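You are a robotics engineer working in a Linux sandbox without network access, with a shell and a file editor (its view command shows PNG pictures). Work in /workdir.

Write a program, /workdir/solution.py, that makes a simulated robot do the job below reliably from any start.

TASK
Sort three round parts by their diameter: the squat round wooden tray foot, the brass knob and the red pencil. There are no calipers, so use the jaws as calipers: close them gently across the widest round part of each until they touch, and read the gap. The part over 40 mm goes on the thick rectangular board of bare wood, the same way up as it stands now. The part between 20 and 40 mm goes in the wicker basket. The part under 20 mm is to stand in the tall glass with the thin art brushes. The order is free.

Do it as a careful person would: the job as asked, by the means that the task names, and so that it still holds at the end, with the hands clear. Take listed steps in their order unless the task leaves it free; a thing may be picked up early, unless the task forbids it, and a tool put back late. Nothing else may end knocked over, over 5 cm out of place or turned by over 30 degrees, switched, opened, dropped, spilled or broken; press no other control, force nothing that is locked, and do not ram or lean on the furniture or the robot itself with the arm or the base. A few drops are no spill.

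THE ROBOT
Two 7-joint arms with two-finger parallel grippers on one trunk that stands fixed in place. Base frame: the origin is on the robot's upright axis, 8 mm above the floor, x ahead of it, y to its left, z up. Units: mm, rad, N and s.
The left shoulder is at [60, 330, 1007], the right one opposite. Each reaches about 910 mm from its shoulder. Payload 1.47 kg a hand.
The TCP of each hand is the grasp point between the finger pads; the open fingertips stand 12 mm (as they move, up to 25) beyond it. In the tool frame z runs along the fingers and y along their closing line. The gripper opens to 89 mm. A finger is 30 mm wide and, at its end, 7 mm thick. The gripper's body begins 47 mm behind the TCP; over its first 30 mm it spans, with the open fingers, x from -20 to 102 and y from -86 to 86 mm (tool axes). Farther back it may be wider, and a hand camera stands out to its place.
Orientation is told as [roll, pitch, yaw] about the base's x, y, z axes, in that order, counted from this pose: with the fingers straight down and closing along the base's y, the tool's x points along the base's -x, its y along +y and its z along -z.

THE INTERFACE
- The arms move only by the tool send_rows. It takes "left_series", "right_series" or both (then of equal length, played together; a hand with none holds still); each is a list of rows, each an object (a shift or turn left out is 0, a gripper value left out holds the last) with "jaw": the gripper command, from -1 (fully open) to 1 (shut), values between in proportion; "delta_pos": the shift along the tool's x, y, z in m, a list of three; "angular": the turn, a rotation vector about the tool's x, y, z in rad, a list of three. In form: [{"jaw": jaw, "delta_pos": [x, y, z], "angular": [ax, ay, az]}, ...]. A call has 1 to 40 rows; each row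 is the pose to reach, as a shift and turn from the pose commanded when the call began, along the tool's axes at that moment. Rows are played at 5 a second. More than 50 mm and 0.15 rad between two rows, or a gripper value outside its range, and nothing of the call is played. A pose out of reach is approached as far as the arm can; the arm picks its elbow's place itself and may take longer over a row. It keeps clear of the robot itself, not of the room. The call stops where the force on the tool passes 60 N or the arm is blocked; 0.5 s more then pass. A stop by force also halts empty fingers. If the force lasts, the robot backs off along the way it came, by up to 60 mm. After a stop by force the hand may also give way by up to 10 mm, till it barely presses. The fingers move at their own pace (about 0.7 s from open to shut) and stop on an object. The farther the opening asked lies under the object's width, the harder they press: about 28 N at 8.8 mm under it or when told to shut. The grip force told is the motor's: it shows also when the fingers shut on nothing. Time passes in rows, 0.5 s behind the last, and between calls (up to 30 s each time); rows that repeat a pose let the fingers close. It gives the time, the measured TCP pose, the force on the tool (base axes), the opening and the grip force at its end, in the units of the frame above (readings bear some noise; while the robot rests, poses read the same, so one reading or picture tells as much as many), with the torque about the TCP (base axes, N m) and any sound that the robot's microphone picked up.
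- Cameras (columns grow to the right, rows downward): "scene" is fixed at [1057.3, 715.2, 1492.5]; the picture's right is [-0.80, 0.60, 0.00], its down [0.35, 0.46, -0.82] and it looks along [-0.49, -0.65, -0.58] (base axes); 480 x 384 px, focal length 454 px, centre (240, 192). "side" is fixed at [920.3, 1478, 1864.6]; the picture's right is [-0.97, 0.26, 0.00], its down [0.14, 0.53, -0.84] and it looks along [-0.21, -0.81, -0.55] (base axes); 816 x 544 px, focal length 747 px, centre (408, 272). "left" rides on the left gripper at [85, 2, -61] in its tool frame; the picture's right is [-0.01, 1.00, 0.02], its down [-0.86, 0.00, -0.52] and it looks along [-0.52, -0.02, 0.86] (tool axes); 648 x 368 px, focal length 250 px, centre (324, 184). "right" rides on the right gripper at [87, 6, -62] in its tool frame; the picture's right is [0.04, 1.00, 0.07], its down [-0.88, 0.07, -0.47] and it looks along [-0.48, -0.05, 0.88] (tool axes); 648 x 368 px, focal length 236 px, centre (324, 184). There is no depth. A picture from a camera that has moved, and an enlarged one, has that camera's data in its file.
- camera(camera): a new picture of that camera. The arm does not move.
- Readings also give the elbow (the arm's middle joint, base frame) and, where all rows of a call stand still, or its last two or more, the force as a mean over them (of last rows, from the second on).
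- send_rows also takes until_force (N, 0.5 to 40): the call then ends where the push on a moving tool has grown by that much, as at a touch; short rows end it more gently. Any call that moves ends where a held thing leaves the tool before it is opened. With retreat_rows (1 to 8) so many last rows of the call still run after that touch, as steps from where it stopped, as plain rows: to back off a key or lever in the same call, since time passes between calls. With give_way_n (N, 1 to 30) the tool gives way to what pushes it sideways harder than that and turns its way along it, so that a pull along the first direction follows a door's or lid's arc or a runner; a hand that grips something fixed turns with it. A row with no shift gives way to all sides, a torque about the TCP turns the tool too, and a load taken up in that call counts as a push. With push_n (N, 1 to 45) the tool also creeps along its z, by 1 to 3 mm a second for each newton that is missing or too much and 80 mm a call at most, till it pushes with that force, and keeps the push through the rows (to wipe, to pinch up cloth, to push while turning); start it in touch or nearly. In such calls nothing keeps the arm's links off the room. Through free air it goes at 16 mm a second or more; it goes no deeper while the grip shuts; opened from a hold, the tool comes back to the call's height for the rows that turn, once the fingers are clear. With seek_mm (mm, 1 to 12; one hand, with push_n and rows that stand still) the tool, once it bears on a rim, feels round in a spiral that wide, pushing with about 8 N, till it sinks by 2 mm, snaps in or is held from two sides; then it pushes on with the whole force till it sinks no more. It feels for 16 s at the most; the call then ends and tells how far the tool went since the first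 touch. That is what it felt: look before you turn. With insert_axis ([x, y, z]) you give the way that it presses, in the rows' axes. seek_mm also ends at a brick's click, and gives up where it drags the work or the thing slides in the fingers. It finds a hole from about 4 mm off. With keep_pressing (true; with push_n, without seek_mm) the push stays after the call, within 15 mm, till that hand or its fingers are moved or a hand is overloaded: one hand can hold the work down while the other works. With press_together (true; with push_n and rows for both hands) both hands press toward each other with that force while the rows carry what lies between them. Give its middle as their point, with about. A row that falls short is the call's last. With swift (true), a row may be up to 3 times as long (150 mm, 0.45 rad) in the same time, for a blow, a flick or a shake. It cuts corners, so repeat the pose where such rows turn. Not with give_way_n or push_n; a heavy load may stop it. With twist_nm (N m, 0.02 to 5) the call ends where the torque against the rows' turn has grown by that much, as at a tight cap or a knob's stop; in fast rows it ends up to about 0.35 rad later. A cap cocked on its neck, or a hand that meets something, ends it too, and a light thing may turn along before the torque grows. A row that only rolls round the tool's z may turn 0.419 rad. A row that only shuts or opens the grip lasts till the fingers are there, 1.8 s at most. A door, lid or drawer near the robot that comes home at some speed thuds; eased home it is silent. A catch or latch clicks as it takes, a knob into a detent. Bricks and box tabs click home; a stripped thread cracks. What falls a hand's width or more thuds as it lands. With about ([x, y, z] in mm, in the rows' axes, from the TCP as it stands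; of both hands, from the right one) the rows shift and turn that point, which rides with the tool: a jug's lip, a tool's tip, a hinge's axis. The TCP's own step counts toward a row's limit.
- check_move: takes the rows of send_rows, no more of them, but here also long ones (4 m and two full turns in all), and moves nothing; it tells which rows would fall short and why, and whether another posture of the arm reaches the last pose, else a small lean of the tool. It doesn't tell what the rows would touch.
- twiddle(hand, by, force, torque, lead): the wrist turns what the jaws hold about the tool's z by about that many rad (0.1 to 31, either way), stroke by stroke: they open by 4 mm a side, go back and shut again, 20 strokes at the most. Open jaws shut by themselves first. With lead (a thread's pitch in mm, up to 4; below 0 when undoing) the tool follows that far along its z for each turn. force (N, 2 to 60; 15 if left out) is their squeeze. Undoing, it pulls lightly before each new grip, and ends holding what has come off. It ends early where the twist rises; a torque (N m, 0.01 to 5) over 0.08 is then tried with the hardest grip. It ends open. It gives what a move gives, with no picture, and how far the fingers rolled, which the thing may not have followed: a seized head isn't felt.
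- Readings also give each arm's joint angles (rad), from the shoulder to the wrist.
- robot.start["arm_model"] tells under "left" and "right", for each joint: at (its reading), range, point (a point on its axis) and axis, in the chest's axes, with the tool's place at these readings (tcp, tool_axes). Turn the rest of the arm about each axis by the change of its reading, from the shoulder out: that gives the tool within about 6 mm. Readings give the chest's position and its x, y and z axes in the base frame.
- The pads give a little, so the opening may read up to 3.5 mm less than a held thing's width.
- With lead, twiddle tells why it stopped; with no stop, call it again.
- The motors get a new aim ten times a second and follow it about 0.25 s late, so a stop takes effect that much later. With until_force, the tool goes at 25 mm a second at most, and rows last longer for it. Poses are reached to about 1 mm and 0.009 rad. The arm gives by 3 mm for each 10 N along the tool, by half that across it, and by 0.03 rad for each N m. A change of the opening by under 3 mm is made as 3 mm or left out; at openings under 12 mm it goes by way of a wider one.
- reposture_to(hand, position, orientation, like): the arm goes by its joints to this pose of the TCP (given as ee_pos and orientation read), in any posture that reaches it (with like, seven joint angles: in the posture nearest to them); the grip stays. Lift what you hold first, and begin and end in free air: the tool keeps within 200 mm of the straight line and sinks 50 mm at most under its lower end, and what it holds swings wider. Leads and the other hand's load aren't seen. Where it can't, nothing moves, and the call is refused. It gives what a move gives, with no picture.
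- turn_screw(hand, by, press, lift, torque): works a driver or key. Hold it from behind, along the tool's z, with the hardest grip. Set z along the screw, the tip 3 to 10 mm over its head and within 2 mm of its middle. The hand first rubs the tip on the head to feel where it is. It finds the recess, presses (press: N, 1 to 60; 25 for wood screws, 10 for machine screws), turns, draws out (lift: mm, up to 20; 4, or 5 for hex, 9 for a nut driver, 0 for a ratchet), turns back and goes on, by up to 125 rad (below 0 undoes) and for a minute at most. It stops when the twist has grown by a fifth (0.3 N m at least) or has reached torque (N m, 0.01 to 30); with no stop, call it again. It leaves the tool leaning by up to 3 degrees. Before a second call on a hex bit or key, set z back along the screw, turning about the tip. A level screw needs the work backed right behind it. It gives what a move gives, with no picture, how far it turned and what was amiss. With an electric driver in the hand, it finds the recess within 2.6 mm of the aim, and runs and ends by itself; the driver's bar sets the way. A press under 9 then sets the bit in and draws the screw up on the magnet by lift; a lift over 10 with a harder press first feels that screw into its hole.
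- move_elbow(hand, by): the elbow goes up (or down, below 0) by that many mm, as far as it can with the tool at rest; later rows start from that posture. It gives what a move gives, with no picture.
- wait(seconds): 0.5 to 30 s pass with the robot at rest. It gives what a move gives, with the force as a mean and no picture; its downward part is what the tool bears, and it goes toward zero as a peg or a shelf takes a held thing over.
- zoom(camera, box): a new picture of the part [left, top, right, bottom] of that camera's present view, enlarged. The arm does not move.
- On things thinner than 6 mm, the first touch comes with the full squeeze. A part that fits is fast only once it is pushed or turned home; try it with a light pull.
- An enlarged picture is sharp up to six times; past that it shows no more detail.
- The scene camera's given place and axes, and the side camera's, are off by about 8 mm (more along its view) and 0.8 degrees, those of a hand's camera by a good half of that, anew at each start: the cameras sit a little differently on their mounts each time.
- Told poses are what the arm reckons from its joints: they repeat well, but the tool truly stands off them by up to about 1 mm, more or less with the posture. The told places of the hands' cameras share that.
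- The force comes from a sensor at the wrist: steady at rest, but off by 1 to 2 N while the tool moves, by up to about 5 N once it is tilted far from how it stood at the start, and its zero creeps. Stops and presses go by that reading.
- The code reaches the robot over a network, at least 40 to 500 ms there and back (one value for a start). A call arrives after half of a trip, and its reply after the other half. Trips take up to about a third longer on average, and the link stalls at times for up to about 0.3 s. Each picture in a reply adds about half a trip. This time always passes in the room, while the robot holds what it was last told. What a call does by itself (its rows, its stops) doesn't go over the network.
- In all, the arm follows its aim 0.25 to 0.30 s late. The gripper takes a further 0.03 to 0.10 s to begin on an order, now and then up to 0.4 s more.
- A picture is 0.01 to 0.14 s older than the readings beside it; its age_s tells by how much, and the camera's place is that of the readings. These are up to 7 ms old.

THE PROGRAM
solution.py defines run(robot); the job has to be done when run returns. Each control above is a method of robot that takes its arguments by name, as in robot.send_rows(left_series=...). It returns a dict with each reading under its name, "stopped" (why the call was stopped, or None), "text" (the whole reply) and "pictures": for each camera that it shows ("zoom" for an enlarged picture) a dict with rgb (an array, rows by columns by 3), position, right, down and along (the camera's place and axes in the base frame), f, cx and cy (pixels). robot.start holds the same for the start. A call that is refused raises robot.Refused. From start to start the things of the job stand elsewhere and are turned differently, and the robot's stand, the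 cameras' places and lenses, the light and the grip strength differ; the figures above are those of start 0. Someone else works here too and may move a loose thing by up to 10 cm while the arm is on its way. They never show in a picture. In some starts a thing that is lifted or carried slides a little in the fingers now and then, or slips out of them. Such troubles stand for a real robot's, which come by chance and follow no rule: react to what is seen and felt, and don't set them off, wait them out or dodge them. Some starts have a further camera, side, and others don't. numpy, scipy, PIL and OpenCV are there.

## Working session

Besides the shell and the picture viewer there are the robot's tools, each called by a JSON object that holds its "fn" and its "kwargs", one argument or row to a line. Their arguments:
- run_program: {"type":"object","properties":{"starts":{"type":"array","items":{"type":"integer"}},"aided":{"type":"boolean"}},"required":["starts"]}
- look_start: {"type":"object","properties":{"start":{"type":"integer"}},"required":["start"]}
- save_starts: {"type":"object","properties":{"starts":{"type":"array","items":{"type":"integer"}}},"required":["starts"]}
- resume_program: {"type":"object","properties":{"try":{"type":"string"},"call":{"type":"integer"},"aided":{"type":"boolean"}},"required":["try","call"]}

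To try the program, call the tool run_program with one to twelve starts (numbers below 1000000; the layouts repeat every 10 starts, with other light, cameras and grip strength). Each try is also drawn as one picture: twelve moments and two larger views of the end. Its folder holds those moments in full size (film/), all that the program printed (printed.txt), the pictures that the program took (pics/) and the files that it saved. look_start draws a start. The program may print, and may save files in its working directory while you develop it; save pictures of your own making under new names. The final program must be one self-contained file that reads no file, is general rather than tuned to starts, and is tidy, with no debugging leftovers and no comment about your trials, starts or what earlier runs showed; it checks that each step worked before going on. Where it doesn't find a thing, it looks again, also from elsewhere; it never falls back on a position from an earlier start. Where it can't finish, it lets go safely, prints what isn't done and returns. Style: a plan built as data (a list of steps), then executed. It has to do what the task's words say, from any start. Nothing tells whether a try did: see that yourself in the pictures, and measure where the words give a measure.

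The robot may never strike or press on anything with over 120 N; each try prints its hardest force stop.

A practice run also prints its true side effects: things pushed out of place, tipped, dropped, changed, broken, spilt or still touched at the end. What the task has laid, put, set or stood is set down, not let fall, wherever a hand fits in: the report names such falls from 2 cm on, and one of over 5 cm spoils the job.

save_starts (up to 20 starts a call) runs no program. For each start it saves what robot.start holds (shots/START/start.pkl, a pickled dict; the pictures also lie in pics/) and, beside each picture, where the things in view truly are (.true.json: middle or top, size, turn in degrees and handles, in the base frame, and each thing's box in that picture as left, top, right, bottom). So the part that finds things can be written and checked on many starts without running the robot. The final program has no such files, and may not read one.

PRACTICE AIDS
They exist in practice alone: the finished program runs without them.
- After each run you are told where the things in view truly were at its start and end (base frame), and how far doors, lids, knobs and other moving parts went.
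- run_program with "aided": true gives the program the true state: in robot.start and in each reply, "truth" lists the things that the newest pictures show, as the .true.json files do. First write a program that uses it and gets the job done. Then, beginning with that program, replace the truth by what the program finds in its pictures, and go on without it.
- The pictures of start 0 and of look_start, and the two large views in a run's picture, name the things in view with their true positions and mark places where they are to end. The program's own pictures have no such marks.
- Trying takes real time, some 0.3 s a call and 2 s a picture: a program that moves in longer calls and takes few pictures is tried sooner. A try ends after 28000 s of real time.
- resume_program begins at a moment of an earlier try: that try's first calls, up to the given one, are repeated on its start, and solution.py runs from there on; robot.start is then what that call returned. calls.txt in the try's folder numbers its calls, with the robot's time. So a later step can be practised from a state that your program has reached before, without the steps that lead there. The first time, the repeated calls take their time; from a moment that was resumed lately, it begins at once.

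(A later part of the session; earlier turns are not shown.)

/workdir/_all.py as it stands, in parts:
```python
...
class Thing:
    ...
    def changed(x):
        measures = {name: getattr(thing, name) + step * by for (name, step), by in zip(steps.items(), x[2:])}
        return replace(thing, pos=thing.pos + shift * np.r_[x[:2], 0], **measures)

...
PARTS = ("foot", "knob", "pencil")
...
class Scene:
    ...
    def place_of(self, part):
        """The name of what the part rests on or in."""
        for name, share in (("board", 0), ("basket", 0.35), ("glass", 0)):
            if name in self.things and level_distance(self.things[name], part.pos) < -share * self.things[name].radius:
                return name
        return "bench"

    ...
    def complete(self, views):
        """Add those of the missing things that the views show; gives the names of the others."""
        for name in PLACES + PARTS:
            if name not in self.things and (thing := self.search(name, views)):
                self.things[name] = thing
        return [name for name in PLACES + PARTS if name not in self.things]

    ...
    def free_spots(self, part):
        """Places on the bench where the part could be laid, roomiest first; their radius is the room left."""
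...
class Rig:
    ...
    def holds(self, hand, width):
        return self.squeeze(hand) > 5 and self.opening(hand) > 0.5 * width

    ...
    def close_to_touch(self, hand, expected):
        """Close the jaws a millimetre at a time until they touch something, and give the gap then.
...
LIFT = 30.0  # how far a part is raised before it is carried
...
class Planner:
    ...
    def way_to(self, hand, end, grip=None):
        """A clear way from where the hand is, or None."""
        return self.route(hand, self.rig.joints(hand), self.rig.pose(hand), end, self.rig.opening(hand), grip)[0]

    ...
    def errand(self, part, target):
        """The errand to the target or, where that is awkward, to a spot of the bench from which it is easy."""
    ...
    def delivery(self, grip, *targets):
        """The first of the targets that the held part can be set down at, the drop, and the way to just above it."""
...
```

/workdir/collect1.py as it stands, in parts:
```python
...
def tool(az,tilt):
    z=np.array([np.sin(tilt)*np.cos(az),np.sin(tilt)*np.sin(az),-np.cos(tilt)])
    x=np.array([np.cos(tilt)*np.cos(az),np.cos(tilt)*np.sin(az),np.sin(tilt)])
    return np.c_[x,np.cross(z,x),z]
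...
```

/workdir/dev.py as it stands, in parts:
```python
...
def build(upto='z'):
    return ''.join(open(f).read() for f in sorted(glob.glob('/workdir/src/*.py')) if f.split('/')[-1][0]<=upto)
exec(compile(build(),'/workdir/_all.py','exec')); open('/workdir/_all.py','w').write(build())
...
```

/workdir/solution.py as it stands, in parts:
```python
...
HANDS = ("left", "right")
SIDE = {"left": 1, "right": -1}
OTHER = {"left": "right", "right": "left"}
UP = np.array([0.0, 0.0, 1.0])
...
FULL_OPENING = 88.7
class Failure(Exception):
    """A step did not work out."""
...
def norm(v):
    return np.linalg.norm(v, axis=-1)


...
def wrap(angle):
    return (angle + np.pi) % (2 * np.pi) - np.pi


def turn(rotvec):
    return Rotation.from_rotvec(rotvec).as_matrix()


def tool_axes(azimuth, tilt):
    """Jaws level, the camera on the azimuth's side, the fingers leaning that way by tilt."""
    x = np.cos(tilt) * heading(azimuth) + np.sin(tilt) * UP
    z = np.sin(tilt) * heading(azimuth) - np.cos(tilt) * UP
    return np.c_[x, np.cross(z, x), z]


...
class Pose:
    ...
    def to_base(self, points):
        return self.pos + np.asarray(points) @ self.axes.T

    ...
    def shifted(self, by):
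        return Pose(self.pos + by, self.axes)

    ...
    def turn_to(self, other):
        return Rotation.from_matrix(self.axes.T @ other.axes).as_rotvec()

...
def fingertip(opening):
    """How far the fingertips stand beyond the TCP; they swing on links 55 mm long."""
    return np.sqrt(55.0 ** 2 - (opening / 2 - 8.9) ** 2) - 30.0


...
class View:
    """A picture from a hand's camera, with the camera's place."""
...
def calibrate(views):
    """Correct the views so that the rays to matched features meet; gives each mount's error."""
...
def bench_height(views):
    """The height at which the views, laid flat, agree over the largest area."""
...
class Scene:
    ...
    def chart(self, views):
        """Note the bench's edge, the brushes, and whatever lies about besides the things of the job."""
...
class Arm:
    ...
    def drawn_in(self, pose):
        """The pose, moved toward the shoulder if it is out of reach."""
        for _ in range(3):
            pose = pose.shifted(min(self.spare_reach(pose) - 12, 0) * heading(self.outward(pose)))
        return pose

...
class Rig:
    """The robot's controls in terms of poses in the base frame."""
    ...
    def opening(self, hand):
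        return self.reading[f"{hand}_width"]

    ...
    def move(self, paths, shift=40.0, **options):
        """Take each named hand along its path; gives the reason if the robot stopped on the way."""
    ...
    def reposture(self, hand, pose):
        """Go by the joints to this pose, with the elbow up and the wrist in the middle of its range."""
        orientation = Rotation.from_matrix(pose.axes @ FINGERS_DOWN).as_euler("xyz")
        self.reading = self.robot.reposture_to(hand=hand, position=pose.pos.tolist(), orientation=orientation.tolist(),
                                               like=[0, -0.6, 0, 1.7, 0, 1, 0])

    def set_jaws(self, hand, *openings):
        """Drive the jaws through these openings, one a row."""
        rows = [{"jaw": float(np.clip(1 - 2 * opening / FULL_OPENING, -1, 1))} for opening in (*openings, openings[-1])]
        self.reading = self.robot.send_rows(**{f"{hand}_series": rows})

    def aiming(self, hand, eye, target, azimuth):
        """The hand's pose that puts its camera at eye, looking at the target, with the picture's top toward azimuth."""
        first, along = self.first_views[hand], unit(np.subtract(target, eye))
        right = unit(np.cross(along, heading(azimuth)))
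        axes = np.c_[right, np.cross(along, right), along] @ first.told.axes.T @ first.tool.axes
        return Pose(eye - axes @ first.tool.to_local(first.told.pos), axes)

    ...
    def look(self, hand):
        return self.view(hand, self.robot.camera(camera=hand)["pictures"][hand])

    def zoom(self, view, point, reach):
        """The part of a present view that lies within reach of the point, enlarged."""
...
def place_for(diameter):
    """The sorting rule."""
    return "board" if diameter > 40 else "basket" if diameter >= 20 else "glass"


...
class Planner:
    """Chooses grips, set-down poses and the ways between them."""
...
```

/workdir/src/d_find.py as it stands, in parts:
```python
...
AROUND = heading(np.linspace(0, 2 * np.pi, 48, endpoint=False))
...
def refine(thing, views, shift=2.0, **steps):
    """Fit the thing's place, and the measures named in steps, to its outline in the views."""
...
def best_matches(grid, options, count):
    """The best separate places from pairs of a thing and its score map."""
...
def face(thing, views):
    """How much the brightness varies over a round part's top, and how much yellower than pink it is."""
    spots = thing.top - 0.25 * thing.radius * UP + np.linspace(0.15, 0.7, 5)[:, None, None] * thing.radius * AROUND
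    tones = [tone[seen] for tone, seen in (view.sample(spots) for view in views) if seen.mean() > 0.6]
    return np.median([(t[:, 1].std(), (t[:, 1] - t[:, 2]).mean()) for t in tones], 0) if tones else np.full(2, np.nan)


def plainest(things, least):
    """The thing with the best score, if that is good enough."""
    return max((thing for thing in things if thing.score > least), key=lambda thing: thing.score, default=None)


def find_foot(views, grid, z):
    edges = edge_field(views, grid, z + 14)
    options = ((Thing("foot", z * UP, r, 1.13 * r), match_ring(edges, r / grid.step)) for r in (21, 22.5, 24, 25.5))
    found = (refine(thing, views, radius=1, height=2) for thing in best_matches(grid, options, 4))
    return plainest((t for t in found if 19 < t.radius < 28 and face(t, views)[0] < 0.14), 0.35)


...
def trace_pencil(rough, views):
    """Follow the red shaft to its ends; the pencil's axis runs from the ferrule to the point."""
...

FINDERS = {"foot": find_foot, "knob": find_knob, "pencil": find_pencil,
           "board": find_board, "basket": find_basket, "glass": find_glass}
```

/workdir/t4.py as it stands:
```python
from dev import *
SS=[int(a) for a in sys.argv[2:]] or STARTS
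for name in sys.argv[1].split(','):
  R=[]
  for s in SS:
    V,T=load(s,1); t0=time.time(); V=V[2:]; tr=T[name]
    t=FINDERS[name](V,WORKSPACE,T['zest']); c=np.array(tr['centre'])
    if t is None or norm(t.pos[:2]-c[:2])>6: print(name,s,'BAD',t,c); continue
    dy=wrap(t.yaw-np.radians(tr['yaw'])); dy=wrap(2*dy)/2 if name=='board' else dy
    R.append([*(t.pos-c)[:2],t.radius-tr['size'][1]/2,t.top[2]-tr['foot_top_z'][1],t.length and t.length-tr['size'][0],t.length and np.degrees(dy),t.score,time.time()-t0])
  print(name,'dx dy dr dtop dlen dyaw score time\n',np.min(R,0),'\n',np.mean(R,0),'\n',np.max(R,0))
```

View /workdir/v/a.png

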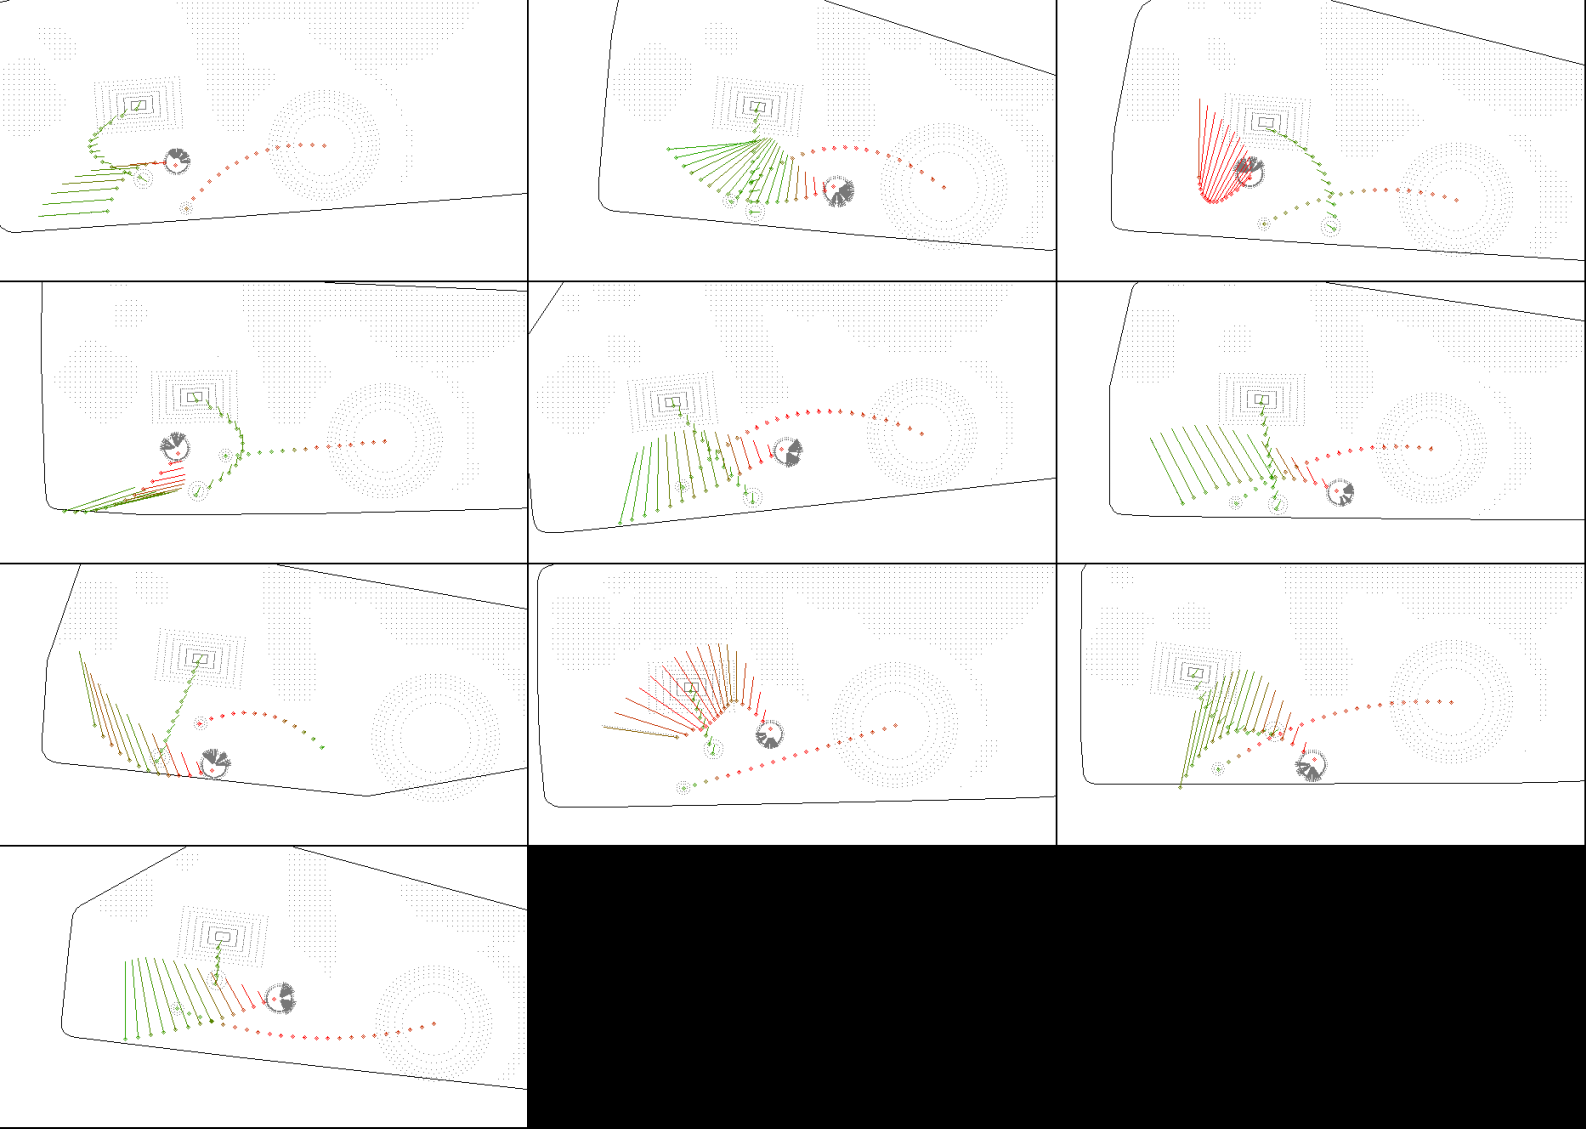

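```bash
cd /workdir; cat > src/h_job.py <<'E'
# ---------------------------------------------------------------- the job

# Viewpoints: for each hand the camera's place, the spot on the bench that it looks at, and its azimuth.
USUAL_TOUR = [
    {"left": ((430, 220, 1260), (680, 150), 0), "right": ((430, -200, 1260), (680, -150), 0)},
    {"left": ((620, 400, 1250), (650, 250), 0.3), "right": ((600, -90, 1270), (640, -60), 0.6)},
    {"left": ((720, 220, 1270), (680, 200), 0), "right": ((720, -220, 1270), (680, -200), 0)},
    {"left": ((600, 70, 1270), (640, 60), -0.6), "right": ((620, -420, 1250), (650, -280), -0.3)},
]
SECOND_TOUR = [
    {"left": ((520, 260, 1230), (600, 220), 0), "right": ((520, -260, 1230), (600, -220), 0)},
    {"left": ((700, 520, 1240), (720, 440), 0.3), "right": ((730, -40, 1230), (730, 20), 0.5)},
    {"left": ((800, 300, 1230), (780, 260), 0), "right": ((800, -300, 1230), (780, -260), 0)},
    {"left": ((730, 40, 1230), (730, -20), -0.5), "right": ((700, -520, 1240), (720, -440), -0.3)},
]
SORTING = ("approach", "straddle", "gauge", "lift", "carry", "set_down", "withdraw", "survey", "confirm")
TRIES_PER_PART = 7


def rest_pose(hand, aside=520.0):
    return Pose(np.array([440.0, SIDE[hand] * aside, 1200.0]), tool_axes(0, 0.52))


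class Job:
    """The steps of the job. Each checks its own outcome and raises Failure if that is amiss."""

    def __init__(self, robot):
        self.rig, self.scene = Rig(robot), Scene()
        self.planner = Planner(self.rig, self.scene)
        self.calibrated = False
        self.diameters = {}
        self.errand = self.drop = None

    @property
    def grip(self):
        return self.errand.grip

    @property
    def hand(self):
        return self.grip.hand

    def is_sorted(self, name):
        part = self.scene.things.get(name)
        return bool(part) and name in self.diameters and self.scene.place_of(part) == place_for(self.diameters[name])

    def holding(self):
        return bool(self.errand) and self.rig.holds(self.hand, 2 * self.grip.part.radius)

    def seen(self, name):
        if name not in self.scene.things:
            raise Failure(f"the {name} is nowhere to be seen")
        return self.scene.things[name]

    def travel(self, hand, way, shift=40.0, **options):
        if way is None:
            raise Failure(f"the {hand} hand has no clear way")
        if stop := self.rig.move({hand: way}, shift, **options):
            raise Failure(stop)
        if norm(self.rig.pose(hand).pos - way[-1].pos) > 8 or norm(self.rig.pose(hand).turn_to(way[-1])) > 0.05:
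            raise Failure(f"the {hand} hand did not get to its pose")

    def tour(self, stops):
        views = []
        for stop in stops:
            poses = {hand: [self.rig.aiming(hand, eye, (*spot, self.scene.z), azimuth)]
                     for hand, (eye, spot, azimuth) in stop.items()}
            if stopped := self.rig.move(poses):
                raise Failure(stopped)
            views += [self.rig.look(hand) for hand in HANDS]
        return views

    def prepare(self, _):
        for hand in HANDS:
            self.rig.reposture(hand, rest_pose(hand, 300.0))

    def survey(self, _):
        """Find everything afresh; what is missing is looked for again from other places."""
        views = self.tour(USUAL_TOUR)
        if not self.calibrated:
            self.rig.mounts = calibrate(views + list(self.rig.first_views.values()))
            self.scene.z, self.calibrated = bench_height(views), True
        self.scene.things = {}
        if self.scene.complete(views):
            more = self.tour(SECOND_TOUR)
            if self.scene.complete(more):
                self.scene.complete(views + more)
        self.scene.chart(views)
        self.rig.move({hand: [rest_pose(hand)] for hand in HANDS})

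    def approach(self, name):
        """Bring the hand that suits the part's likely place to just above the part."""
        part = self.seen(name)
        self.errand = self.planner.errand(part, self.seen(place_for(self.diameters.get(name, 2 * part.radius))))
        self.travel(self.hand, self.errand.way)

    def straddle(self, name):
        """Look once more, then lower the open jaws round the part until the fingertips feel what it rests on."""
        grip = self.grip
        part = sight_again(grip.part, self.rig.look(self.hand))
        if not part:
            raise Failure(f"the {name} is no longer where it was")
        spin = turn((part.yaw - grip.part.yaw) * UP)
        grip.pose = Pose(part.pos + spin @ (grip.pose.pos - grip.part.pos), spin @ grip.pose.axes)
        self.rig.set_jaws(self.hand, grip.opening)
        leeway = grip.gap + (fingertip(2 * part.radius) - fingertip(grip.opening)) * np.cos(grip.tilt)
        touching = grip.pose.shifted(-leeway * UP)
        self.travel(self.hand, [touching.shifted(up * UP) for up in (45, 7)], 5, until_force=4)
        if not self.rig.move({self.hand: [touching.shifted(-9 * UP)]}, 0.7, until_force=2.5):
            raise Failure(f"nothing was felt under the {name}")
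        if leeway > 0.5:
            self.travel(self.hand, [self.rig.pose(self.hand).shifted(leeway * UP)])

    def gauge(self, name):
        """Use the jaws as calipers; the reading decides where the part goes."""
        looks = 2 * self.grip.part.radius
        gap = self.rig.close_to_touch(self.hand, self.diameters.get(name, looks))
        if name in self.diameters:
            return
        if abs(gap - looks) > 2 + 0.15 * looks:
            raise Failure(f"at {gap:.1f} mm the jaws are not across the widest part of the {name}")
        self.diameters[name] = gap
        print(f"The {name} gauges {gap:.1f} mm, so it goes to the {place_for(gap)}.")
        if self.errand.target.name != "bench":
            self.errand.target = self.seen(place_for(gap))

    def lift(self, name):
        self.rig.set_jaws(self.hand, 0)
        self.travel(self.hand, [self.rig.pose(self.hand).shifted(LIFT * UP)], 10)
        if not self.holding():
            raise Failure(f"the {name} did not come up with the hand")

    def carry(self, name):
        """Bring the part to above its place, and see that this is still there."""
        target = self.errand.target
        self.drop, way = self.planner.delivery(self.grip, target)
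        self.travel(self.hand, way, 25)
        if target.name == "glass":
            self.line_up()
        elif target.name != "bench" and not sight_again(target, self.rig.look(self.hand)):
            raise Failure(f"the {target.name} is no longer where it was")
        if not self.holding():
            raise Failure(f"the {name} is no longer in the hand")

    def line_up(self):
        """With the free hand's camera, check the glass and how the pencil hangs, and correct for a slide."""
        watcher, glass = OTHER[self.hand], self.errand.target
        eye = rest_pose(watcher).to_base((85, 0, -60))
        self.travel(watcher, [self.rig.aiming(watcher, eye, glass.top, -0.6 * SIDE[watcher])])
        self.rig.zoom(self.rig.look(watcher), glass.top + 70 * UP, 150)
        self.rig.look(self.hand)

    def set_down(self, name):
        """Lower the part until it lands, or as far as the hand fits, and let go."""
        drop = self.drop
        self.travel(self.hand, [drop.pose.shifted(max(drop.short, 18) * UP)], 4, until_force=3)
        landed = self.rig.move({self.hand: [drop.pose.shifted((drop.short or -9) * UP)]}, 0.9, until_force=2)
        if not landed and not drop.short:
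            raise Failure(f"the {name} did not land")
        self.release()

    def release(self):
        self.rig.set_jaws(self.hand, self.rig.opening(self.hand) + 9)

    def withdraw(self, _):
        """Take the hand up and back to its resting place; a part still in it is first set down on the bench."""
        if not self.errand:
            return
        if self.holding():
            self.put_aside()
        hand, pose = self.hand, self.rig.pose(self.hand)
        self.errand = None
        self.rig.move({hand: [self.rig.arms[hand].drawn_in(pose.shifted(35 * UP))]}, 8)
        self.travel(hand, self.planner.way_to(hand, rest_pose(hand)))
        self.rig.set_jaws(hand, FULL_OPENING)

    def put_aside(self):
        pose = self.rig.pose(self.hand)
        if pose.pos[2] > self.grip.pose.pos[2] + 8:
            spots = sorted(self.scene.free_spots(self.grip.part), key=lambda spot: norm(spot.pos - pose.pos))
            self.drop, way = self.planner.delivery(self.grip, *spots)
            self.travel(self.hand, way, 25)
            self.set_down(self.grip.part.name)
        else:
            self.release()

    def confirm(self, name):
        place = self.scene.place_of(self.seen(name))
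        if not self.is_sorted(name):
            raise Failure(f"the {name} is at the {place} and still has to be moved")
        print(f"The {name} is in its place, the {place}.")


def run(robot):
    job = Job(robot)
    tries = dict.fromkeys((None, *PARTS), 1)
    plan = [("prepare", None), ("survey", None)] + [(step, name) for name in PARTS for step in SORTING]
    while plan:
        step, name = plan.pop(0)
        try:
            getattr(job, step)(name)
        except (Failure, robot.Refused) as trouble:
            print(f"Trouble at step '{step}': {trouble}")
            tries[name] += 1
            plan = [entry for entry in plan if entry[1] != name]
            if tries[name] <= 3:
                plan = [(step, name) for step in (SORTING if step == "confirm" else SORTING[-3:])] + plan
    left = [name for name in PARTS if not job.is_sorted(name)]
    print(f"Not done: sorting the {' and the '.join(left)}." if left else "All three parts are sorted.")
E
python - <<'E'
d=open('src/d_find.py').read()
d=d.replace('''FINDERS = {''','''def sight_again(thing, view):
    """The thing as one close view shows it, or None if it is not about where it was."""
    if thing.name == "pencil":
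        fresh = trace_pencil(thing, [view])
        fresh.yaw = thing.yaw + wrap(2 * (fresh.yaw - thing.yaw)) / 2
    elif thing.name in ("foot", "knob"):
        fresh = max((refine(replace(thing, pos=thing.pos + off), [view], radius=1) for off in 3 * AROUND[::16]), key=lambda t: t.score)
    else:
        fresh = refine(thing, [view], 3, radius=2, length=0.02 * thing.length, yaw=0.02)
    dbg("again", thing.name, "score %.2f" % fresh.score, fresh.pos - thing.pos, "r %.1f %.1f" % (thing.radius, fresh.radius), "L %.0f %.0f" % (thing.length, fresh.length))
    return fresh if fresh.score > 0.25 and norm(fresh.pos - thing.pos) < 12 else None


FINDERS = {''')
d=d.replace('''    found = (refine(thing, views, radius=1, height=2) for thing in best_matches(grid, options, 4))
    return plainest((t for t in found if 19 < t.radius < 28 and face(t, views)[0] < 0.14), 0.35)''','''    found = (refine(thing, views, height=2) for thing in best_matches(grid, options, 4))
    return plainest((t for t in found if face(t, views)[0] < 0.14), 0.3)''')
open('src/d_find.py','w').write(d)
E
cat > spy.py <<'E'


_run = run
INJECT = __INJECT__


def run(robot):
    import pickle, traceback, builtins, zlib, time
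    np.set_printoptions(precision=1, suppress=True, linewidth=200)
    shots = []
    logf = open('log.txt', 'w')
    def print(*a): builtins.print(*a, file=logf, flush=True)
    def both(*a):
        print(*a)
        s = " ".join(map(str, a))
        if not s.startswith("The "): builtins.print(s.replace("Trouble at step ", "").split("; the comm")[0])
    globals()['print'] = both; globals()['dbg'] = print
    rng = np.random.default_rng(zlib.crc32(robot.start["pictures"]["scene"]["rgb"].tobytes()))
    _init = View.__init__

    def init(self, picture, hand, tool, opening, mount=np.zeros(6)):
        _init(self, picture, hand, tool, opening, mount)
        shots.append(dict(picture=dict(picture), hand=hand, tool=(tool.pos, tool.axes), opening=opening, mount=mount, truth=Spy.truth, call=Spy.n, step=Spy.step))
        print("    view", len(shots) - 1, hand)
    View.__init__ = init

    def wrapstep(step):
        f = getattr(Job, step)
        def g(self, *a):
            Spy.step = (step, *a); Spy.job = self; t0 = time.process_time()
            print("STEP", step, *a)
            try:
                return f(self, *a)
            finally:
                if step == "survey":
                    print("  cpu %.0f z %.0f" % (time.process_time() - t0, self.scene.z), *["\n  %s %s r%.1f h%.1f L%.0f y%.0f s%.2f" % (n, t.pos, t.radius, t.height, t.length, np.degrees(t.yaw), t.score) for n, t in self.scene.things.items()])
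                    Spy.scenes.append((len(shots), self.scene.z, {n: vars(t).copy() for n, t in self.scene.things.items()}))
                if step == "approach" and self.errand:
                    print("  cpu %.0f" % (time.process_time() - t0), self.hand, self.errand.target.name, "cost %.2f tilt %.0f" % (self.errand.cost, np.degrees(self.grip.tilt)))
                if step == "lift" and self.errand:
                    Spy.grips.append((len(shots), self.grip.spine.copy(), self.grip.tilt, vars(self.grip.part).copy()))
        setattr(Job, step, g)
    for step in set(SORTING): wrapstep(step)

    class Spy:
        n = 0
        truth = step = job = None
        texts, scenes, grips, done = [], [], [], set()
        start, Refused = robot.start, robot.Refused

        def __getattr__(self, name):
            def call(**k):
                Spy.n += 1
                key = Spy.job and Spy.job.errand and Spy.job.hand + "_series"
                if name == "send_rows" and Spy.step and Spy.step[0] == "carry" and Spy.step[1] in INJECT and Spy.step[1] not in Spy.done and len(k.get(key, [])) > 6:
                    Spy.done.add(Spy.step[1])
                    rows = k[key]; at = int(rng.uniform(0.25, 1) * (len(rows) - 2)); rows = [dict(r) for r in rows[:at + 3]]
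                    rows[at]["jaw"] = 1 - 2 * (Spy.job.rig.opening(Spy.job.hand) + 8) / 88.7
                    robot.send_rows(**{key: rows}); Spy.n += 1
                    r = dict(robot.send_rows(**{key: [{"jaw": 1}] * 2}), stopped="INJECTED slip: the held thing left the tool")
                else:
                    r = getattr(robot, name)(**k)
                if name == "check_move":
                    if "every row" not in r["text"]: print("   ", Spy.n, "check", r["text"][:300])
                elif name in ("camera", "zoom"):
                    Spy.truth = r.get("truth")
                else:
                    for h in HANDS:
                        if h + "_series" in k or k.get("hand") == h or name == "wait":
                            print("   ", Spy.n, name[:4], h[0], len(k.get(h + "_series", [])), "t%.0f" % r["time"], np.array(r[h + "_ee_pos"]), "F", np.array(r[h + "_ft_force"]), "w", r[h + "_width"], "g", r[h + "_gripper_force"], "q", np.array(r[h + "_joint angles"]), r["stopped"] or "", *[l for l in r["text"].splitlines() if "sound" in l or "heard" in l])
                    Spy.texts.append((Spy.n, r["text"]))
                return r
            return call
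    try:
        _run(Spy())
    except Exception:
        both(traceback.format_exc()[-500:])
    pickle.dump(dict(shots=shots, texts=Spy.texts, start=robot.start, scenes=Spy.scenes, grips=Spy.grips), open("shots.pkl", "wb"))
E
cat > mk.py <<'E'
import glob,sys
s=''.join(open(f).read() for f in sorted(glob.glob('/workdir/src/*.py')))
if 'final' not in sys.argv:
    s+=open('/workdir/spy.py').read().replace('__INJECT__',repr(sys.argv[1:]))
open('/workdir/solution.py','w').write(s); compile(s,'s','exec'); print(s.count('\n'),'lines')
E
echo "dbg=lambda *a:None" >> dev.py; python t4.py foot; python mk.py foot knob pencil
```

```text
foot dx dy dr dtop dlen dyaw score time
 [-4.15 -1.03 -2.   -1.69  0.    0.    0.38  0.42] 
 [-0.95  0.68 -1.    0.42  0.    0.    0.55  0.45] 
 [ 0.7   3.44 -0.5   2.33  0.    0.    0.66  0.5 ]
1392 lines
```

{"fn": "run_program", "kwargs": {
  "starts": [13,14,15,16,17,18],
  "aided": true
}}

```text
start 13: the program ran to its end; ended at 320 s after 219 calls; force stops 0; side effects: bun foot tipped; bun foot was dropped, not set down; pencil was dropped, not set down; picture: runs/008_start13/film.png
truly, at the start (base frame, mm): wooden tray foot middle [558.0, 94.0, 797.0], turned 29.0 degrees; sample board middle [780.0, 102.0, 793.0], turned -89.0 degrees; spare drawer knob middle [642.0, 29.0, 798.0], turned -165.0 degrees; wicker basket middle [677.0, -346.0, 827.0], turned 87.0 degrees; pencil middle [539.0, 326.0, 788.0], turned 109.0 degrees; tall glass middle [659.0, 145.0, 860.0], turned -43.0 degrees
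truly, at the end (base frame, mm): wooden tray foot middle [877.0, 72.0, 797.0], turned 77.0 degrees; sample board middle [780.0, 102.0, 793.0], turned -89.0 degrees; spare drawer knob middle [642.0, 29.0, 798.0], turned -165.0 degrees; wicker basket middle [677.0, -346.0, 827.0], turned 87.0 degrees; pencil middle [692.0, 121.0, 788.0], turned -88.0 degrees; tall glass middle [650.0, 149.0, 860.0], turned -43.0 degrees; art brush middle [661.0, 169.0, 912.0], turned 75.0 degrees; art brush middle [665.0, 155.0, 907.0], turned 67.0 degrees; art brush middle [648.0, 165.0, 906.0], turned 62.0 degrees; art brush middle [638.0, 159.0, 906.0], turned 103.0 degrees
'gauge': the jaws met nothing
'confirm': the foot is at the bench and still has to be moved
'carry': INJECTED slip: the held thing left the tool
'approach': no hand has a clear way to bring the knob to the basket
'withdraw': the left hand has no clear way
'confirm': the knob is at the bench and still has to be moved
'straddle': the pencil is no longer where it was
'confirm': the pencil is at the bench and still has to be moved
'carry': INJECTED slip: the held thing left the tool
Not done: sorting the foot and the knob and the pencil.

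start 14: the program ran to its end; ended at 433 s after 202 calls; force stops 0; side effects: pencil on the floor; picture: runs/008_start14/film.png
truly, at the start (base frame, mm): wooden tray foot middle [543.0, 33.0, 809.0], turned 151.0 degrees; sample board middle [768.0, 221.0, 805.0], turned -84.0 degrees; spare drawer knob middle [570.0, 199.0, 809.0], turned 160.0 degrees; wicker basket middle [695.0, -365.0, 842.0], turned -48.0 degrees; pencil middle [566.0, 325.0, 800.0], turned -14.0 degrees; tall glass middle [652.0, -47.0, 871.0], turned -180.0 degrees; art brush middle [632.0, -54.0, 923.0], turned -161.0 degrees; art brush middle [638.0, -64.0, 923.0], turned -130.0 degrees; art brush middle [655.0, -69.0, 923.0], turned -83.0 degrees; art brush middle [666.0, -62.0, 921.0], turned -86.0 degrees
truly, at the end (base frame, mm): wooden tray foot middle [587.0, -37.0, 809.0], turned 150.0 degrees; sample board middle [768.0, 221.0, 805.0], turned -84.0 degrees; spare drawer knob middle [696.0, -363.0, 816.0], turned 123.0 degrees; wicker basket middle [695.0, -365.0, 842.0], turned -48.0 degrees; pencil middle [489.0, 368.0, 10.0], turned -66.0 degrees; tall glass middle [652.0, -47.0, 871.0], turned -180.0 degrees
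'gauge': the jaws met nothing
'confirm': the foot is at the bench and still has to be moved
'approach': no hand has a clear way to bring the foot to the board
'carry': INJECTED slip: the held thing left the tool
'confirm': the knob is at the bench and still has to be moved
'lift': the pencil did not come up with the hand
'confirm': the pencil is nowhere to be seen
'approach': the pencil is nowhere to be seen
Not done: sorting the foot and the pencil.

start 15: the program ran to its end; ended at 450 s after 231 calls; force stops 0; side effects: pencil is still touched; picture: runs/008_start15/film.png
truly, at the start (base frame, mm): wooden tray foot middle [526.0, 41.0, 802.0], turned 6.0 degrees; sample board middle [774.0, 79.0, 798.0], turned -91.0 degrees; spare drawer knob middle [531.0, 141.0, 802.0], turned -166.0 degrees; wicker basket middle [660.0, -320.0, 833.0], turned -91.0 degrees; pencil middle [606.0, 303.0, 793.0], turned 26.0 degrees; tall glass middle [555.0, -105.0, 864.0], turned 174.0 degrees; art brush middle [534.0, -109.0, 915.0], turned -168.0 degrees; art brush middle [539.0, -120.0, 915.0], turned -136.0 degrees; art brush middle [556.0, -127.0, 915.0], turned -88.0 degrees; art brush middle [567.0, -121.0, 913.0], turned -91.0 degrees
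truly, at the end (base frame, mm): wooden tray foot middle [773.0, 80.0, 821.0], turned 29.0 degrees; sample board middle [774.0, 79.0, 798.0], turned -91.0 degrees; spare drawer knob middle [642.0, -320.0, 809.0], turned 86.0 degrees; wicker basket middle [660.0, -320.0, 833.0], turned -91.0 degrees; pencil middle [533.0, -75.0, 821.0], turned 37.0 degrees; tall glass middle [555.0, -105.0, 864.0], turned 174.0 degrees; art brush middle [534.0, -109.0, 915.0], turned -168.0 degrees; art brush middle [539.0, -120.0, 915.0], turned -136.0 degrees; art brush middle [556.0, -127.0, 915.0], turned -88.0 degrees; art brush middle [567.0, -121.0, 913.0], turned -91.0 degrees; tube cap middle [717.0, -155.0, 820.0], turned 102.0 degrees
'carry': INJECTED slip: the held thing left the tool
'confirm': the foot is at the bench and still has to be moved
'carry': INJECTED slip: the held thing left the tool
'confirm': the knob is at the bench and still has to be moved
'carry': INJECTED slip: the held thing left the tool
'confirm': the pencil is at the bench and still has to be moved
'lift': the pencil did not come up with the hand
Not done: sorting the pencil.

start 16: the program ran to its end; ended at 337 s after 174 calls; force stops 0; side effects: pencil on the floor; picture: runs/008_start16/film.png
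truly, at the start (base frame, mm): wooden tray foot middle [595.0, 184.0, 800.0], turned 168.0 degrees; sample board middle [828.0, 89.0, 796.0], turned -96.0 degrees; spare drawer knob middle [676.0, 88.0, 800.0], turned 67.0 degrees; wicker basket middle [642.0, -465.0, 836.0], turned 2.0 degrees; pencil middle [758.0, 355.0, 791.0], turned -168.0 degrees; tall glass middle [577.0, 56.0, 865.0], turned -96.0 degrees; art brush middle [581.0, 34.0, 918.0], turned -78.0 degrees; art brush middle [593.0, 68.0, 916.0], turned -2.0 degrees; art brush middle [592.0, 39.0, 918.0], turned -46.0 degrees; art brush middle [600.0, 56.0, 918.0], turned 2.0 degrees
truly, at the end (base frame, mm): wooden tray foot middle [807.0, 106.0, 818.0], turned 168.0 degrees; sample board middle [827.0, 89.0, 796.0], turned -96.0 degrees; spare drawer knob middle [629.0, -133.0, 800.0], turned 45.0 degrees; wicker basket middle [642.0, -465.0, 836.0], turned 2.0 degrees; pencil middle [454.0, 127.0, 1.0], turned 49.0 degrees; tall glass middle [577.0, 55.0, 865.0], turned -96.0 degrees
'carry': INJECTED slip: the held thing left the tool
'gauge': the jaws met nothing
'confirm': the knob is at the bench and still has to be moved
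'carry': INJECTED slip: the held thing left the tool
'carry': INJECTED slip: the held thing left the tool
'confirm': the pencil is nowhere to be seen
'approach': the pencil is nowhere to be seen
Not done: sorting the knob and the pencil.

start 17: the program ran to its end; ended at 482 s after 227 calls; force stops 0; side effects: none; picture: runs/008_start17/film.png
truly, at the start (base frame, mm): wooden tray foot middle [615.0, 125.0, 793.0], turned -170.0 degrees; sample board middle [761.0, 177.0, 789.0], turned -89.0 degrees; spare drawer knob middle [524.0, 196.0, 795.0], turned -98.0 degrees; wicker basket middle [672.0, -302.0, 823.0], turned -174.0 degrees; pencil middle [659.0, 300.0, 784.0], turned 82.0 degrees; tall glass middle [651.0, -8.0, 857.0], turned 74.0 degrees; art brush middle [629.0, -4.0, 909.0], turned 171.0 degrees; art brush middle [633.0, -17.0, 907.0], turned 168.0 degrees; art brush middle [639.0, 11.0, 909.0], turned 124.0 degrees; art brush middle [651.0, 14.0, 909.0], turned 93.0 degrees
truly, at the end (base frame, mm): wooden tray foot middle [741.0, 173.0, 811.0], turned -163.0 degrees; sample board middle [761.0, 178.0, 789.0], turned -89.0 degrees; spare drawer knob middle [671.0, -305.0, 801.0], turned -149.0 degrees; wicker basket middle [672.0, -302.0, 823.0], turned -174.0 degrees; pencil middle [649.0, -15.0, 877.0], turned 22.0 degrees; tall glass middle [651.0, -8.0, 857.0], turned 74.0 degrees
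'carry': INJECTED slip: the held thing left the tool
'carry': INJECTED slip: the held thing left the tool
'confirm': the knob is at the bench and still has to be moved
'carry': INJECTED slip: the held thing left the tool
'confirm': the pencil is at the bench and still has to be moved
'confirm': the pencil is nowhere to be seen
Not done: sorting the pencil.

start 18: the program ran to its end; ended at 512 s after 221 calls; force stops 0; side effects: pencil on the floor; picture: runs/008_start18/film.png
truly, at the start (base frame, mm): wooden tray foot middle [656.0, 49.0, 796.0], turned 103.0 degrees; sample board middle [795.0, 235.0, 792.0], turned 83.0 degrees; spare drawer knob middle [569.0, 182.0, 796.0], turned -57.0 degrees; wicker basket middle [727.0, -367.0, 827.0], turned 91.0 degrees; pencil middle [615.0, 253.0, 787.0], turned -11.0 degrees; tall glass middle [579.0, -40.0, 863.0], turned 70.0 degrees; art brush middle [556.0, -35.0, 918.0], turned 168.0 degrees; art brush middle [560.0, -48.0, 917.0], turned 164.0 degrees; art brush middle [567.0, -20.0, 918.0], turned 121.0 degrees; art brush middle [580.0, -17.0, 919.0], turned 89.0 degrees
truly, at the end (base frame, mm): wooden tray foot middle [794.0, 236.0, 814.0], turned 124.0 degrees; sample board middle [795.0, 235.0, 792.0], turned 83.0 degrees; spare drawer knob middle [709.0, -366.0, 803.0], turned -100.0 degrees; wicker basket middle [727.0, -367.0, 827.0], turned 91.0 degrees; pencil middle [843.0, -516.0, -3.0], turned -179.0 degrees; tall glass middle [579.0, -40.0, 863.0], turned 70.0 degrees
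'carry': INJECTED slip: the held thing left the tool
'confirm': the foot is at the bench and still has to be moved
'carry': INJECTED slip: the held thing left the tool
'confirm': the knob is at the bench and still has to be moved
'lift': the pencil did not come up with the hand
'confirm': the pencil is nowhere to be seen
'approach': the pencil is nowhere to be seen
Not done: sorting the pencil.
```

```bash
cd /workdir; cat > st.sh <<'E'
# st.sh start 'pattern' lines [occurrence]
d=$(ls -d /workdir/runs/*_start$1 | tail -1)
sed 's/ q \[[^]]*\]//; s/  */ /g; s/stopped in row \([0-9]*\) ([a-z]* hand)/r\1/; s/the force on the tool changed.*/TOUCH/; s/; the commanded pose.*//' $d/log.txt | awk -v p="$2" -v n=$3 -v o=${4:-1} '$0 ~ p && !on {c++; if (c==o) on=1} on && k++<n' | cut -c1-190
E
sh st.sh 14 'STEP straddle pencil' 22; echo; sh st.sh 18 'STEP straddle pencil' 22; echo; sh st.sh 15 'STEP straddle pencil' 24 2; echo;  sh st.sh 14 'STEP straddle foot' 8; sh st.sh 13 'STEP straddle foot' 8; sh st.sh 16 'STEP straddle knob' 8; grep -h again runs/008_*/log.txt | sort
```

```text
STEP straddle pencil
 view 38 left
again pencil score 0.56 [2.2 3.1 0. ] r 4.0 4.0 L 173 176
 163 send l 2 t354 [490.3 342.1 903.3] F [ 0.4 -0.2 0.4] w 26.0 g 0.0 
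 164 send l 17 t359 [492.4 345.6 830.3] F [0.4 0. 0.4] w 26.0 g 0.1 
 165 send l 24 t362 [493.2 346.3 823.4] F [ 0.4 -0.1 0.7] w 26.0 g 0.1 r13: TOUCH
STEP gauge pencil
 166 send l 3 t363 [493.1 346.2 823.5] F [0.3 0.1 0.3] w 12.9 g 0.0 
 167 send l 3 t365 [493. 346. 823.5] F [ 0.3 -0.1 0.4] w 12.0 g 0.0 
 168 send l 3 t367 [493. 346.1 823.5] F [0.4 0.1 0.4] w 11.5 g 0.1 
 169 send l 3 t368 [493. 346.1 823.5] F [0.4 0.1 0.4] w 10.8 g 0.1 
 170 send l 3 t370 [493. 346.1 823.5] F [0.3 0.1 0.4] w 9.7 g 0.1 
 171 send l 3 t371 [493. 346.1 823.5] F [0.4 0.1 0.5] w 8.1 g 0.0 
 172 send l 3 t373 [493. 346.1 823.5] F [0.4 0. 0.5] w 7.6 g 3.1 
The pencil gauges 7.6 mm, so it goes to the glass.
STEP lift pencil
 173 send l 2 t379 [493. 346.1 823.5] F [0.3 0. 0.4] w 7.6 g 3.5 
 174 send l 4 t381 [492.9 346.3 853.1] F [0.3 0.2 0.1] w 7.6 g 2.9 
Trouble at step 'lift': the pencil did not come up with the hand
STEP withdraw pencil
 175 send l 6 t383 [492.9 346. 887.9] F [0.2 0. 0. ] w 7.6 g 3.3 
 176 send l 18 t387 [ 437.9 519.4 1200.4] F [ 0.4 -0.3 0.1] w 7.6 g 3.7 

STEP straddle pencil
 view 48 right
again pencil score 0.50 [1.5 2.9 0. ] r 4.0 4.0 L 186 188
 182 send r 2 t424 [534.1 266.8 894.3] F [ 0.1 -0.3 -1. ] w 25.6 g 0.1 
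 183 send r 17 t428 [534.2 269.5 819. ] F [ 0.4 0. -1. ] w 25.6 g 0.1 
 184 send r 24 t432 [534.2 269.9 810.6] F [ 0.5 -0.2 -0.2] w 25.6 g 0.4 r17: TOUCH
STEP gauge pencil
 185 send r 3 t434 [534.9 269.7 810.8] F [ 0.6 -0.1 -1. ] w 13.6 g 0.1 
 186 send r 3 t435 [534.9 269.8 810.8] F [ 0.5 0. -0.9] w 12.8 g 0.1 
 187 send r 3 t437 [534.9 269.8 810.8] F [ 0.4 -0.1 -1. ] w 10.8 g 0.0 
 188 send r 3 t439 [534.9 269.8 810.8] F [ 0.5 -0.1 -1.1] w 9.6 g 0.0 
 189 send r 3 t441 [534.9 269.8 810.8] F [ 0.5 -0.1 -0.9] w 9.2 g 0.0 
 190 send r 3 t442 [534.9 269.8 810.8] F [ 0.4 -0.1 -1. ] w 8.4 g 0.2 
 191 send r 3 t444 [534.9 269.8 810.8] F [ 0.3 -0.1 -0.9] w 8.4 g 4.2 
The pencil gauges 8.4 mm, so it goes to the glass.
STEP lift pencil
 192 send r 2 t450 [534.9 269.8 810.8] F [ 0.4 0. -1. ] w 8.4 g 4.4 
 193 send r 4 t452 [534.6 269.7 840.4] F [ 0.5 -0.2 -1. ] w 8.4 g 3.3 
Trouble at step 'lift': the pencil did not come up with the hand
STEP withdraw pencil
 194 send r 6 t454 [534.5 269.6 875.4] F [ 0.3 0.3 -1.2] w 8.4 g 3.9 
 195 send r 38 t462 [ 441.6 -521.3 1196.7] F [ 0.4 0.1 -1. ] w 8.4 g 4.1 

STEP straddle pencil
 view 57 right
again pencil score 0.45 [0.8 0.4 0. ] r 4.0 4.0 L 173 174
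 220 send r 2 t426 [ 472.9 -121.5 896.7] F [-0.9 0.3 1.1] w 25.5 g 0.0 
 221 send r 16 t430 [ 472.4 -120.9 824.2] F [-0.9 0.2 1.2] w 25.5 g 0.1 
 222 send r 24 t433 [ 472.1 -120.6 815.4] F [-0.8 0.2 1.2] w 25.5 g 0.1 r15: TOUCH
STEP gauge pencil
 223 send r 3 t435 [ 472.2 -120.6 815.6] F [-0.4 0.2 1.1] w 12.8 g 0.1 
 224 send r 3 t436 [ 472.2 -120.6 815.5] F [-0.6 0.2 1.2] w 11.3 g 0.0 
 225 send r 3 t438 [ 472.2 -120.6 815.5] F [-0.4 0.4 1.1] w 11.3 g 0.1 
 226 send r 3 t439 [ 472.2 -120.6 815.5] F [-0.4 0.3 1.2] w 9.3 g 0.1 
 227 send r 3 t440 [ 472.2 -120.6 815.5] F [-0.6 0.4 1. ] w 8.1 g 0.1 
 228 send r 3 t442 [ 472.2 -120.6 815.5] F [-0.4 0.4 1.2] w 8.1 g 0.1 
 229 send r 3 t443 [ 472.2 -120.6 815.5] F [-0.7 0.3 1.2] w 7.5 g 2.0 
STEP lift pencil
 230 send r 2 t449 [ 472.2 -120.6 815.5] F [-0.6 0.2 1.2] w 7.5 g 2.4 
 231 send r 4 t450 [ 472.4 -120.5 845.2] F [-0.4 0.1 0.6] w 7.5 g 2.3 
Trouble at step 'lift': the pencil did not come up with the hand
Not done: sorting the pencil.

STEP straddle foot
 view 10 left
again foot score 0.64 [0.1 0.5 0. ] r 22.5 22.7 L 0 0
 19 send l 2 t49 [541.3 33.9 903.5] F [ 0.2 -0.1 0. ] w 66.7 g 0.0 
 20 send l 18 t53 [541.7 33.8 824.8] F [ 0.2 -0.1 0.1] w 66.7 g 0.2 
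 21 send l 25 t56 [542.3 34.1 817.7] F [0.4 0.1 0.6] w 66.7 g 0.1 r12: TOUCH
 22 send l 2 t58 [541.9 34.3 823.3] F [0.2 0. 0.1] w 66.7 g 0.1 
STEP gauge foot
STEP straddle foot
 view 10 left
again foot score 0.50 [ 2.4 -0.8 0. ] r 21.0 22.7 L 0 0
 19 send l 2 t45 [551.5 95.6 894.7] F [-0.3 0. 0.2] w 64.0 g 0.0 
 20 send l 17 t49 [555.6 95.3 819. ] F [-0.2 0. 0.3] w 64.0 g 0.0 
 21 send l 25 t53 [554.9 95.2 810.2] F [ 0. -0.4 0.8] w 64.0 g 0.2 r15: TOUCH
 22 send l 2 t54 [555.1 94.3 815.7] F [-0.7 -0.5 -0.2] w 64.0 g 0.0 
STEP gauge foot
STEP straddle knob
 view 19 left
again knob score 0.79 [-0.7 0.4 0. ] r 16.4 15.4 L 0 0
 59 send l 2 t126 [677.5 87.3 897.9] F [ 0.1 -0.1 0.1] w 55.7 g 0.1 
 60 send l 17 t130 [674.9 88.3 821.2] F [-0.1 -0.3 0.3] w 55.7 g 0.0 
 61 send l 25 t134 [675.3 88. 813.2] F [-0.3 0.1 0.7] w 55.7 g 0.0 r16: TOUCH
 62 send l 2 t135 [674.9 88.1 817.4] F [-0.1 -0.1 0.2] w 55.7 g 0.0 
STEP gauge knob
again basket score 0.78 [-0.4 -0.5  0. ] r 137.3 137.3 L 0 0
again basket score 0.78 [0.4 0.5 0. ] r 152.7 153.2 L 0 0
again basket score 0.88 [ 1.  -0.3  0. ] r 134.0 131.7 L 0 0
again basket score 0.88 [1.2 1.4 0. ] r 153.9 154.3 L 0 0
again board score 0.67 [0.4 0.5 0. ] r 60.2 59.8 L 200 201
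again board score 0.82 [0.5 0.  0. ] r 60.1 59.3 L 199 198
again foot score 0.47 [ 2.1 -0.2  0. ] r 21.0 22.5 L 0 0
again foot score 0.50 [ 2.4 -0.8  0. ] r 21.0 22.7 L 0 0
again foot score 0.56 [-1.3 -0.3  0. ] r 22.5 23.7 L 0 0
again foot score 0.60 [ 1.1 -0.4  0. ] r 22.5 22.4 L 0 0
again foot score 0.64 [0.1 0.5 0. ] r 22.5 22.7 L 0 0
again foot score 0.68 [ 0.4 -0.7  0. ] r 22.5 22.8 L 0 0
again foot score 0.69 [ 2.2 -0.3  0. ] r 22.5 22.6 L 0 0
again foot score 0.72 [0.9 0.3 0. ] r 22.5 22.7 L 0 0
again foot score 0.72 [1.5 0.2 0. ] r 22.5 22.8 L 0 0
again knob score 0.57 [-0.2  1.4  0. ] r 15.8 12.5 L 0 0
again knob score 0.65 [0.1 0.3 0. ] r 16.4 15.2 L 0 0
again knob score 0.66 [-0.2 -2.6  0. ] r 13.8 14.2 L 0 0
again knob score 0.67 [-0.   0.7  0. ] r 16.3 15.2 L 0 0
again knob score 0.67 [-1.4  1.   0. ] r 16.7 16.4 L 0 0
again knob score 0.68 [-0.7  1.4  0. ] r 17.0 16.4 L 0 0
again knob score 0.68 [1.1 1.3 0. ] r 14.7 13.8 L 0 0
again knob score 0.69 [ 0.4 -1.3  0. ] r 14.0 14.5 L 0 0
again knob score 0.71 [-0.5 -1.1  0. ] r 16.1 13.8 L 0 0
again knob score 0.79 [-0.7  0.4  0. ] r 16.4 15.4 L 0 0
again pencil score 0.00 [0. 0. 0.] r 4.0 4.0 L 174 174
again pencil score 0.45 [0.8 0.4 0. ] r 4.0 4.0 L 173 174
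again pencil score 0.50 [1.5 2.9 0. ] r 4.0 4.0 L 186 188
again pencil score 0.56 [-0.9  1.7  0. ] r 4.0 4.0 L 171 173
again pencil score 0.56 [2.2 3.1 0. ] r 4.0 4.0 L 173 176
again pencil score 0.58 [0.2 0.2 0. ] r 4.0 4.0 L 181 181
again pencil score 0.62 [-0.2  0.4  0. ] r 4.0 4.0 L 176 178
again pencil score 0.63 [-0.2 -1.2  0. ] r 4.0 4.0 L 176 178
again pencil score 0.65 [ 1.8 -3.8  0. ] r 4.0 4.0 L 176 177
```

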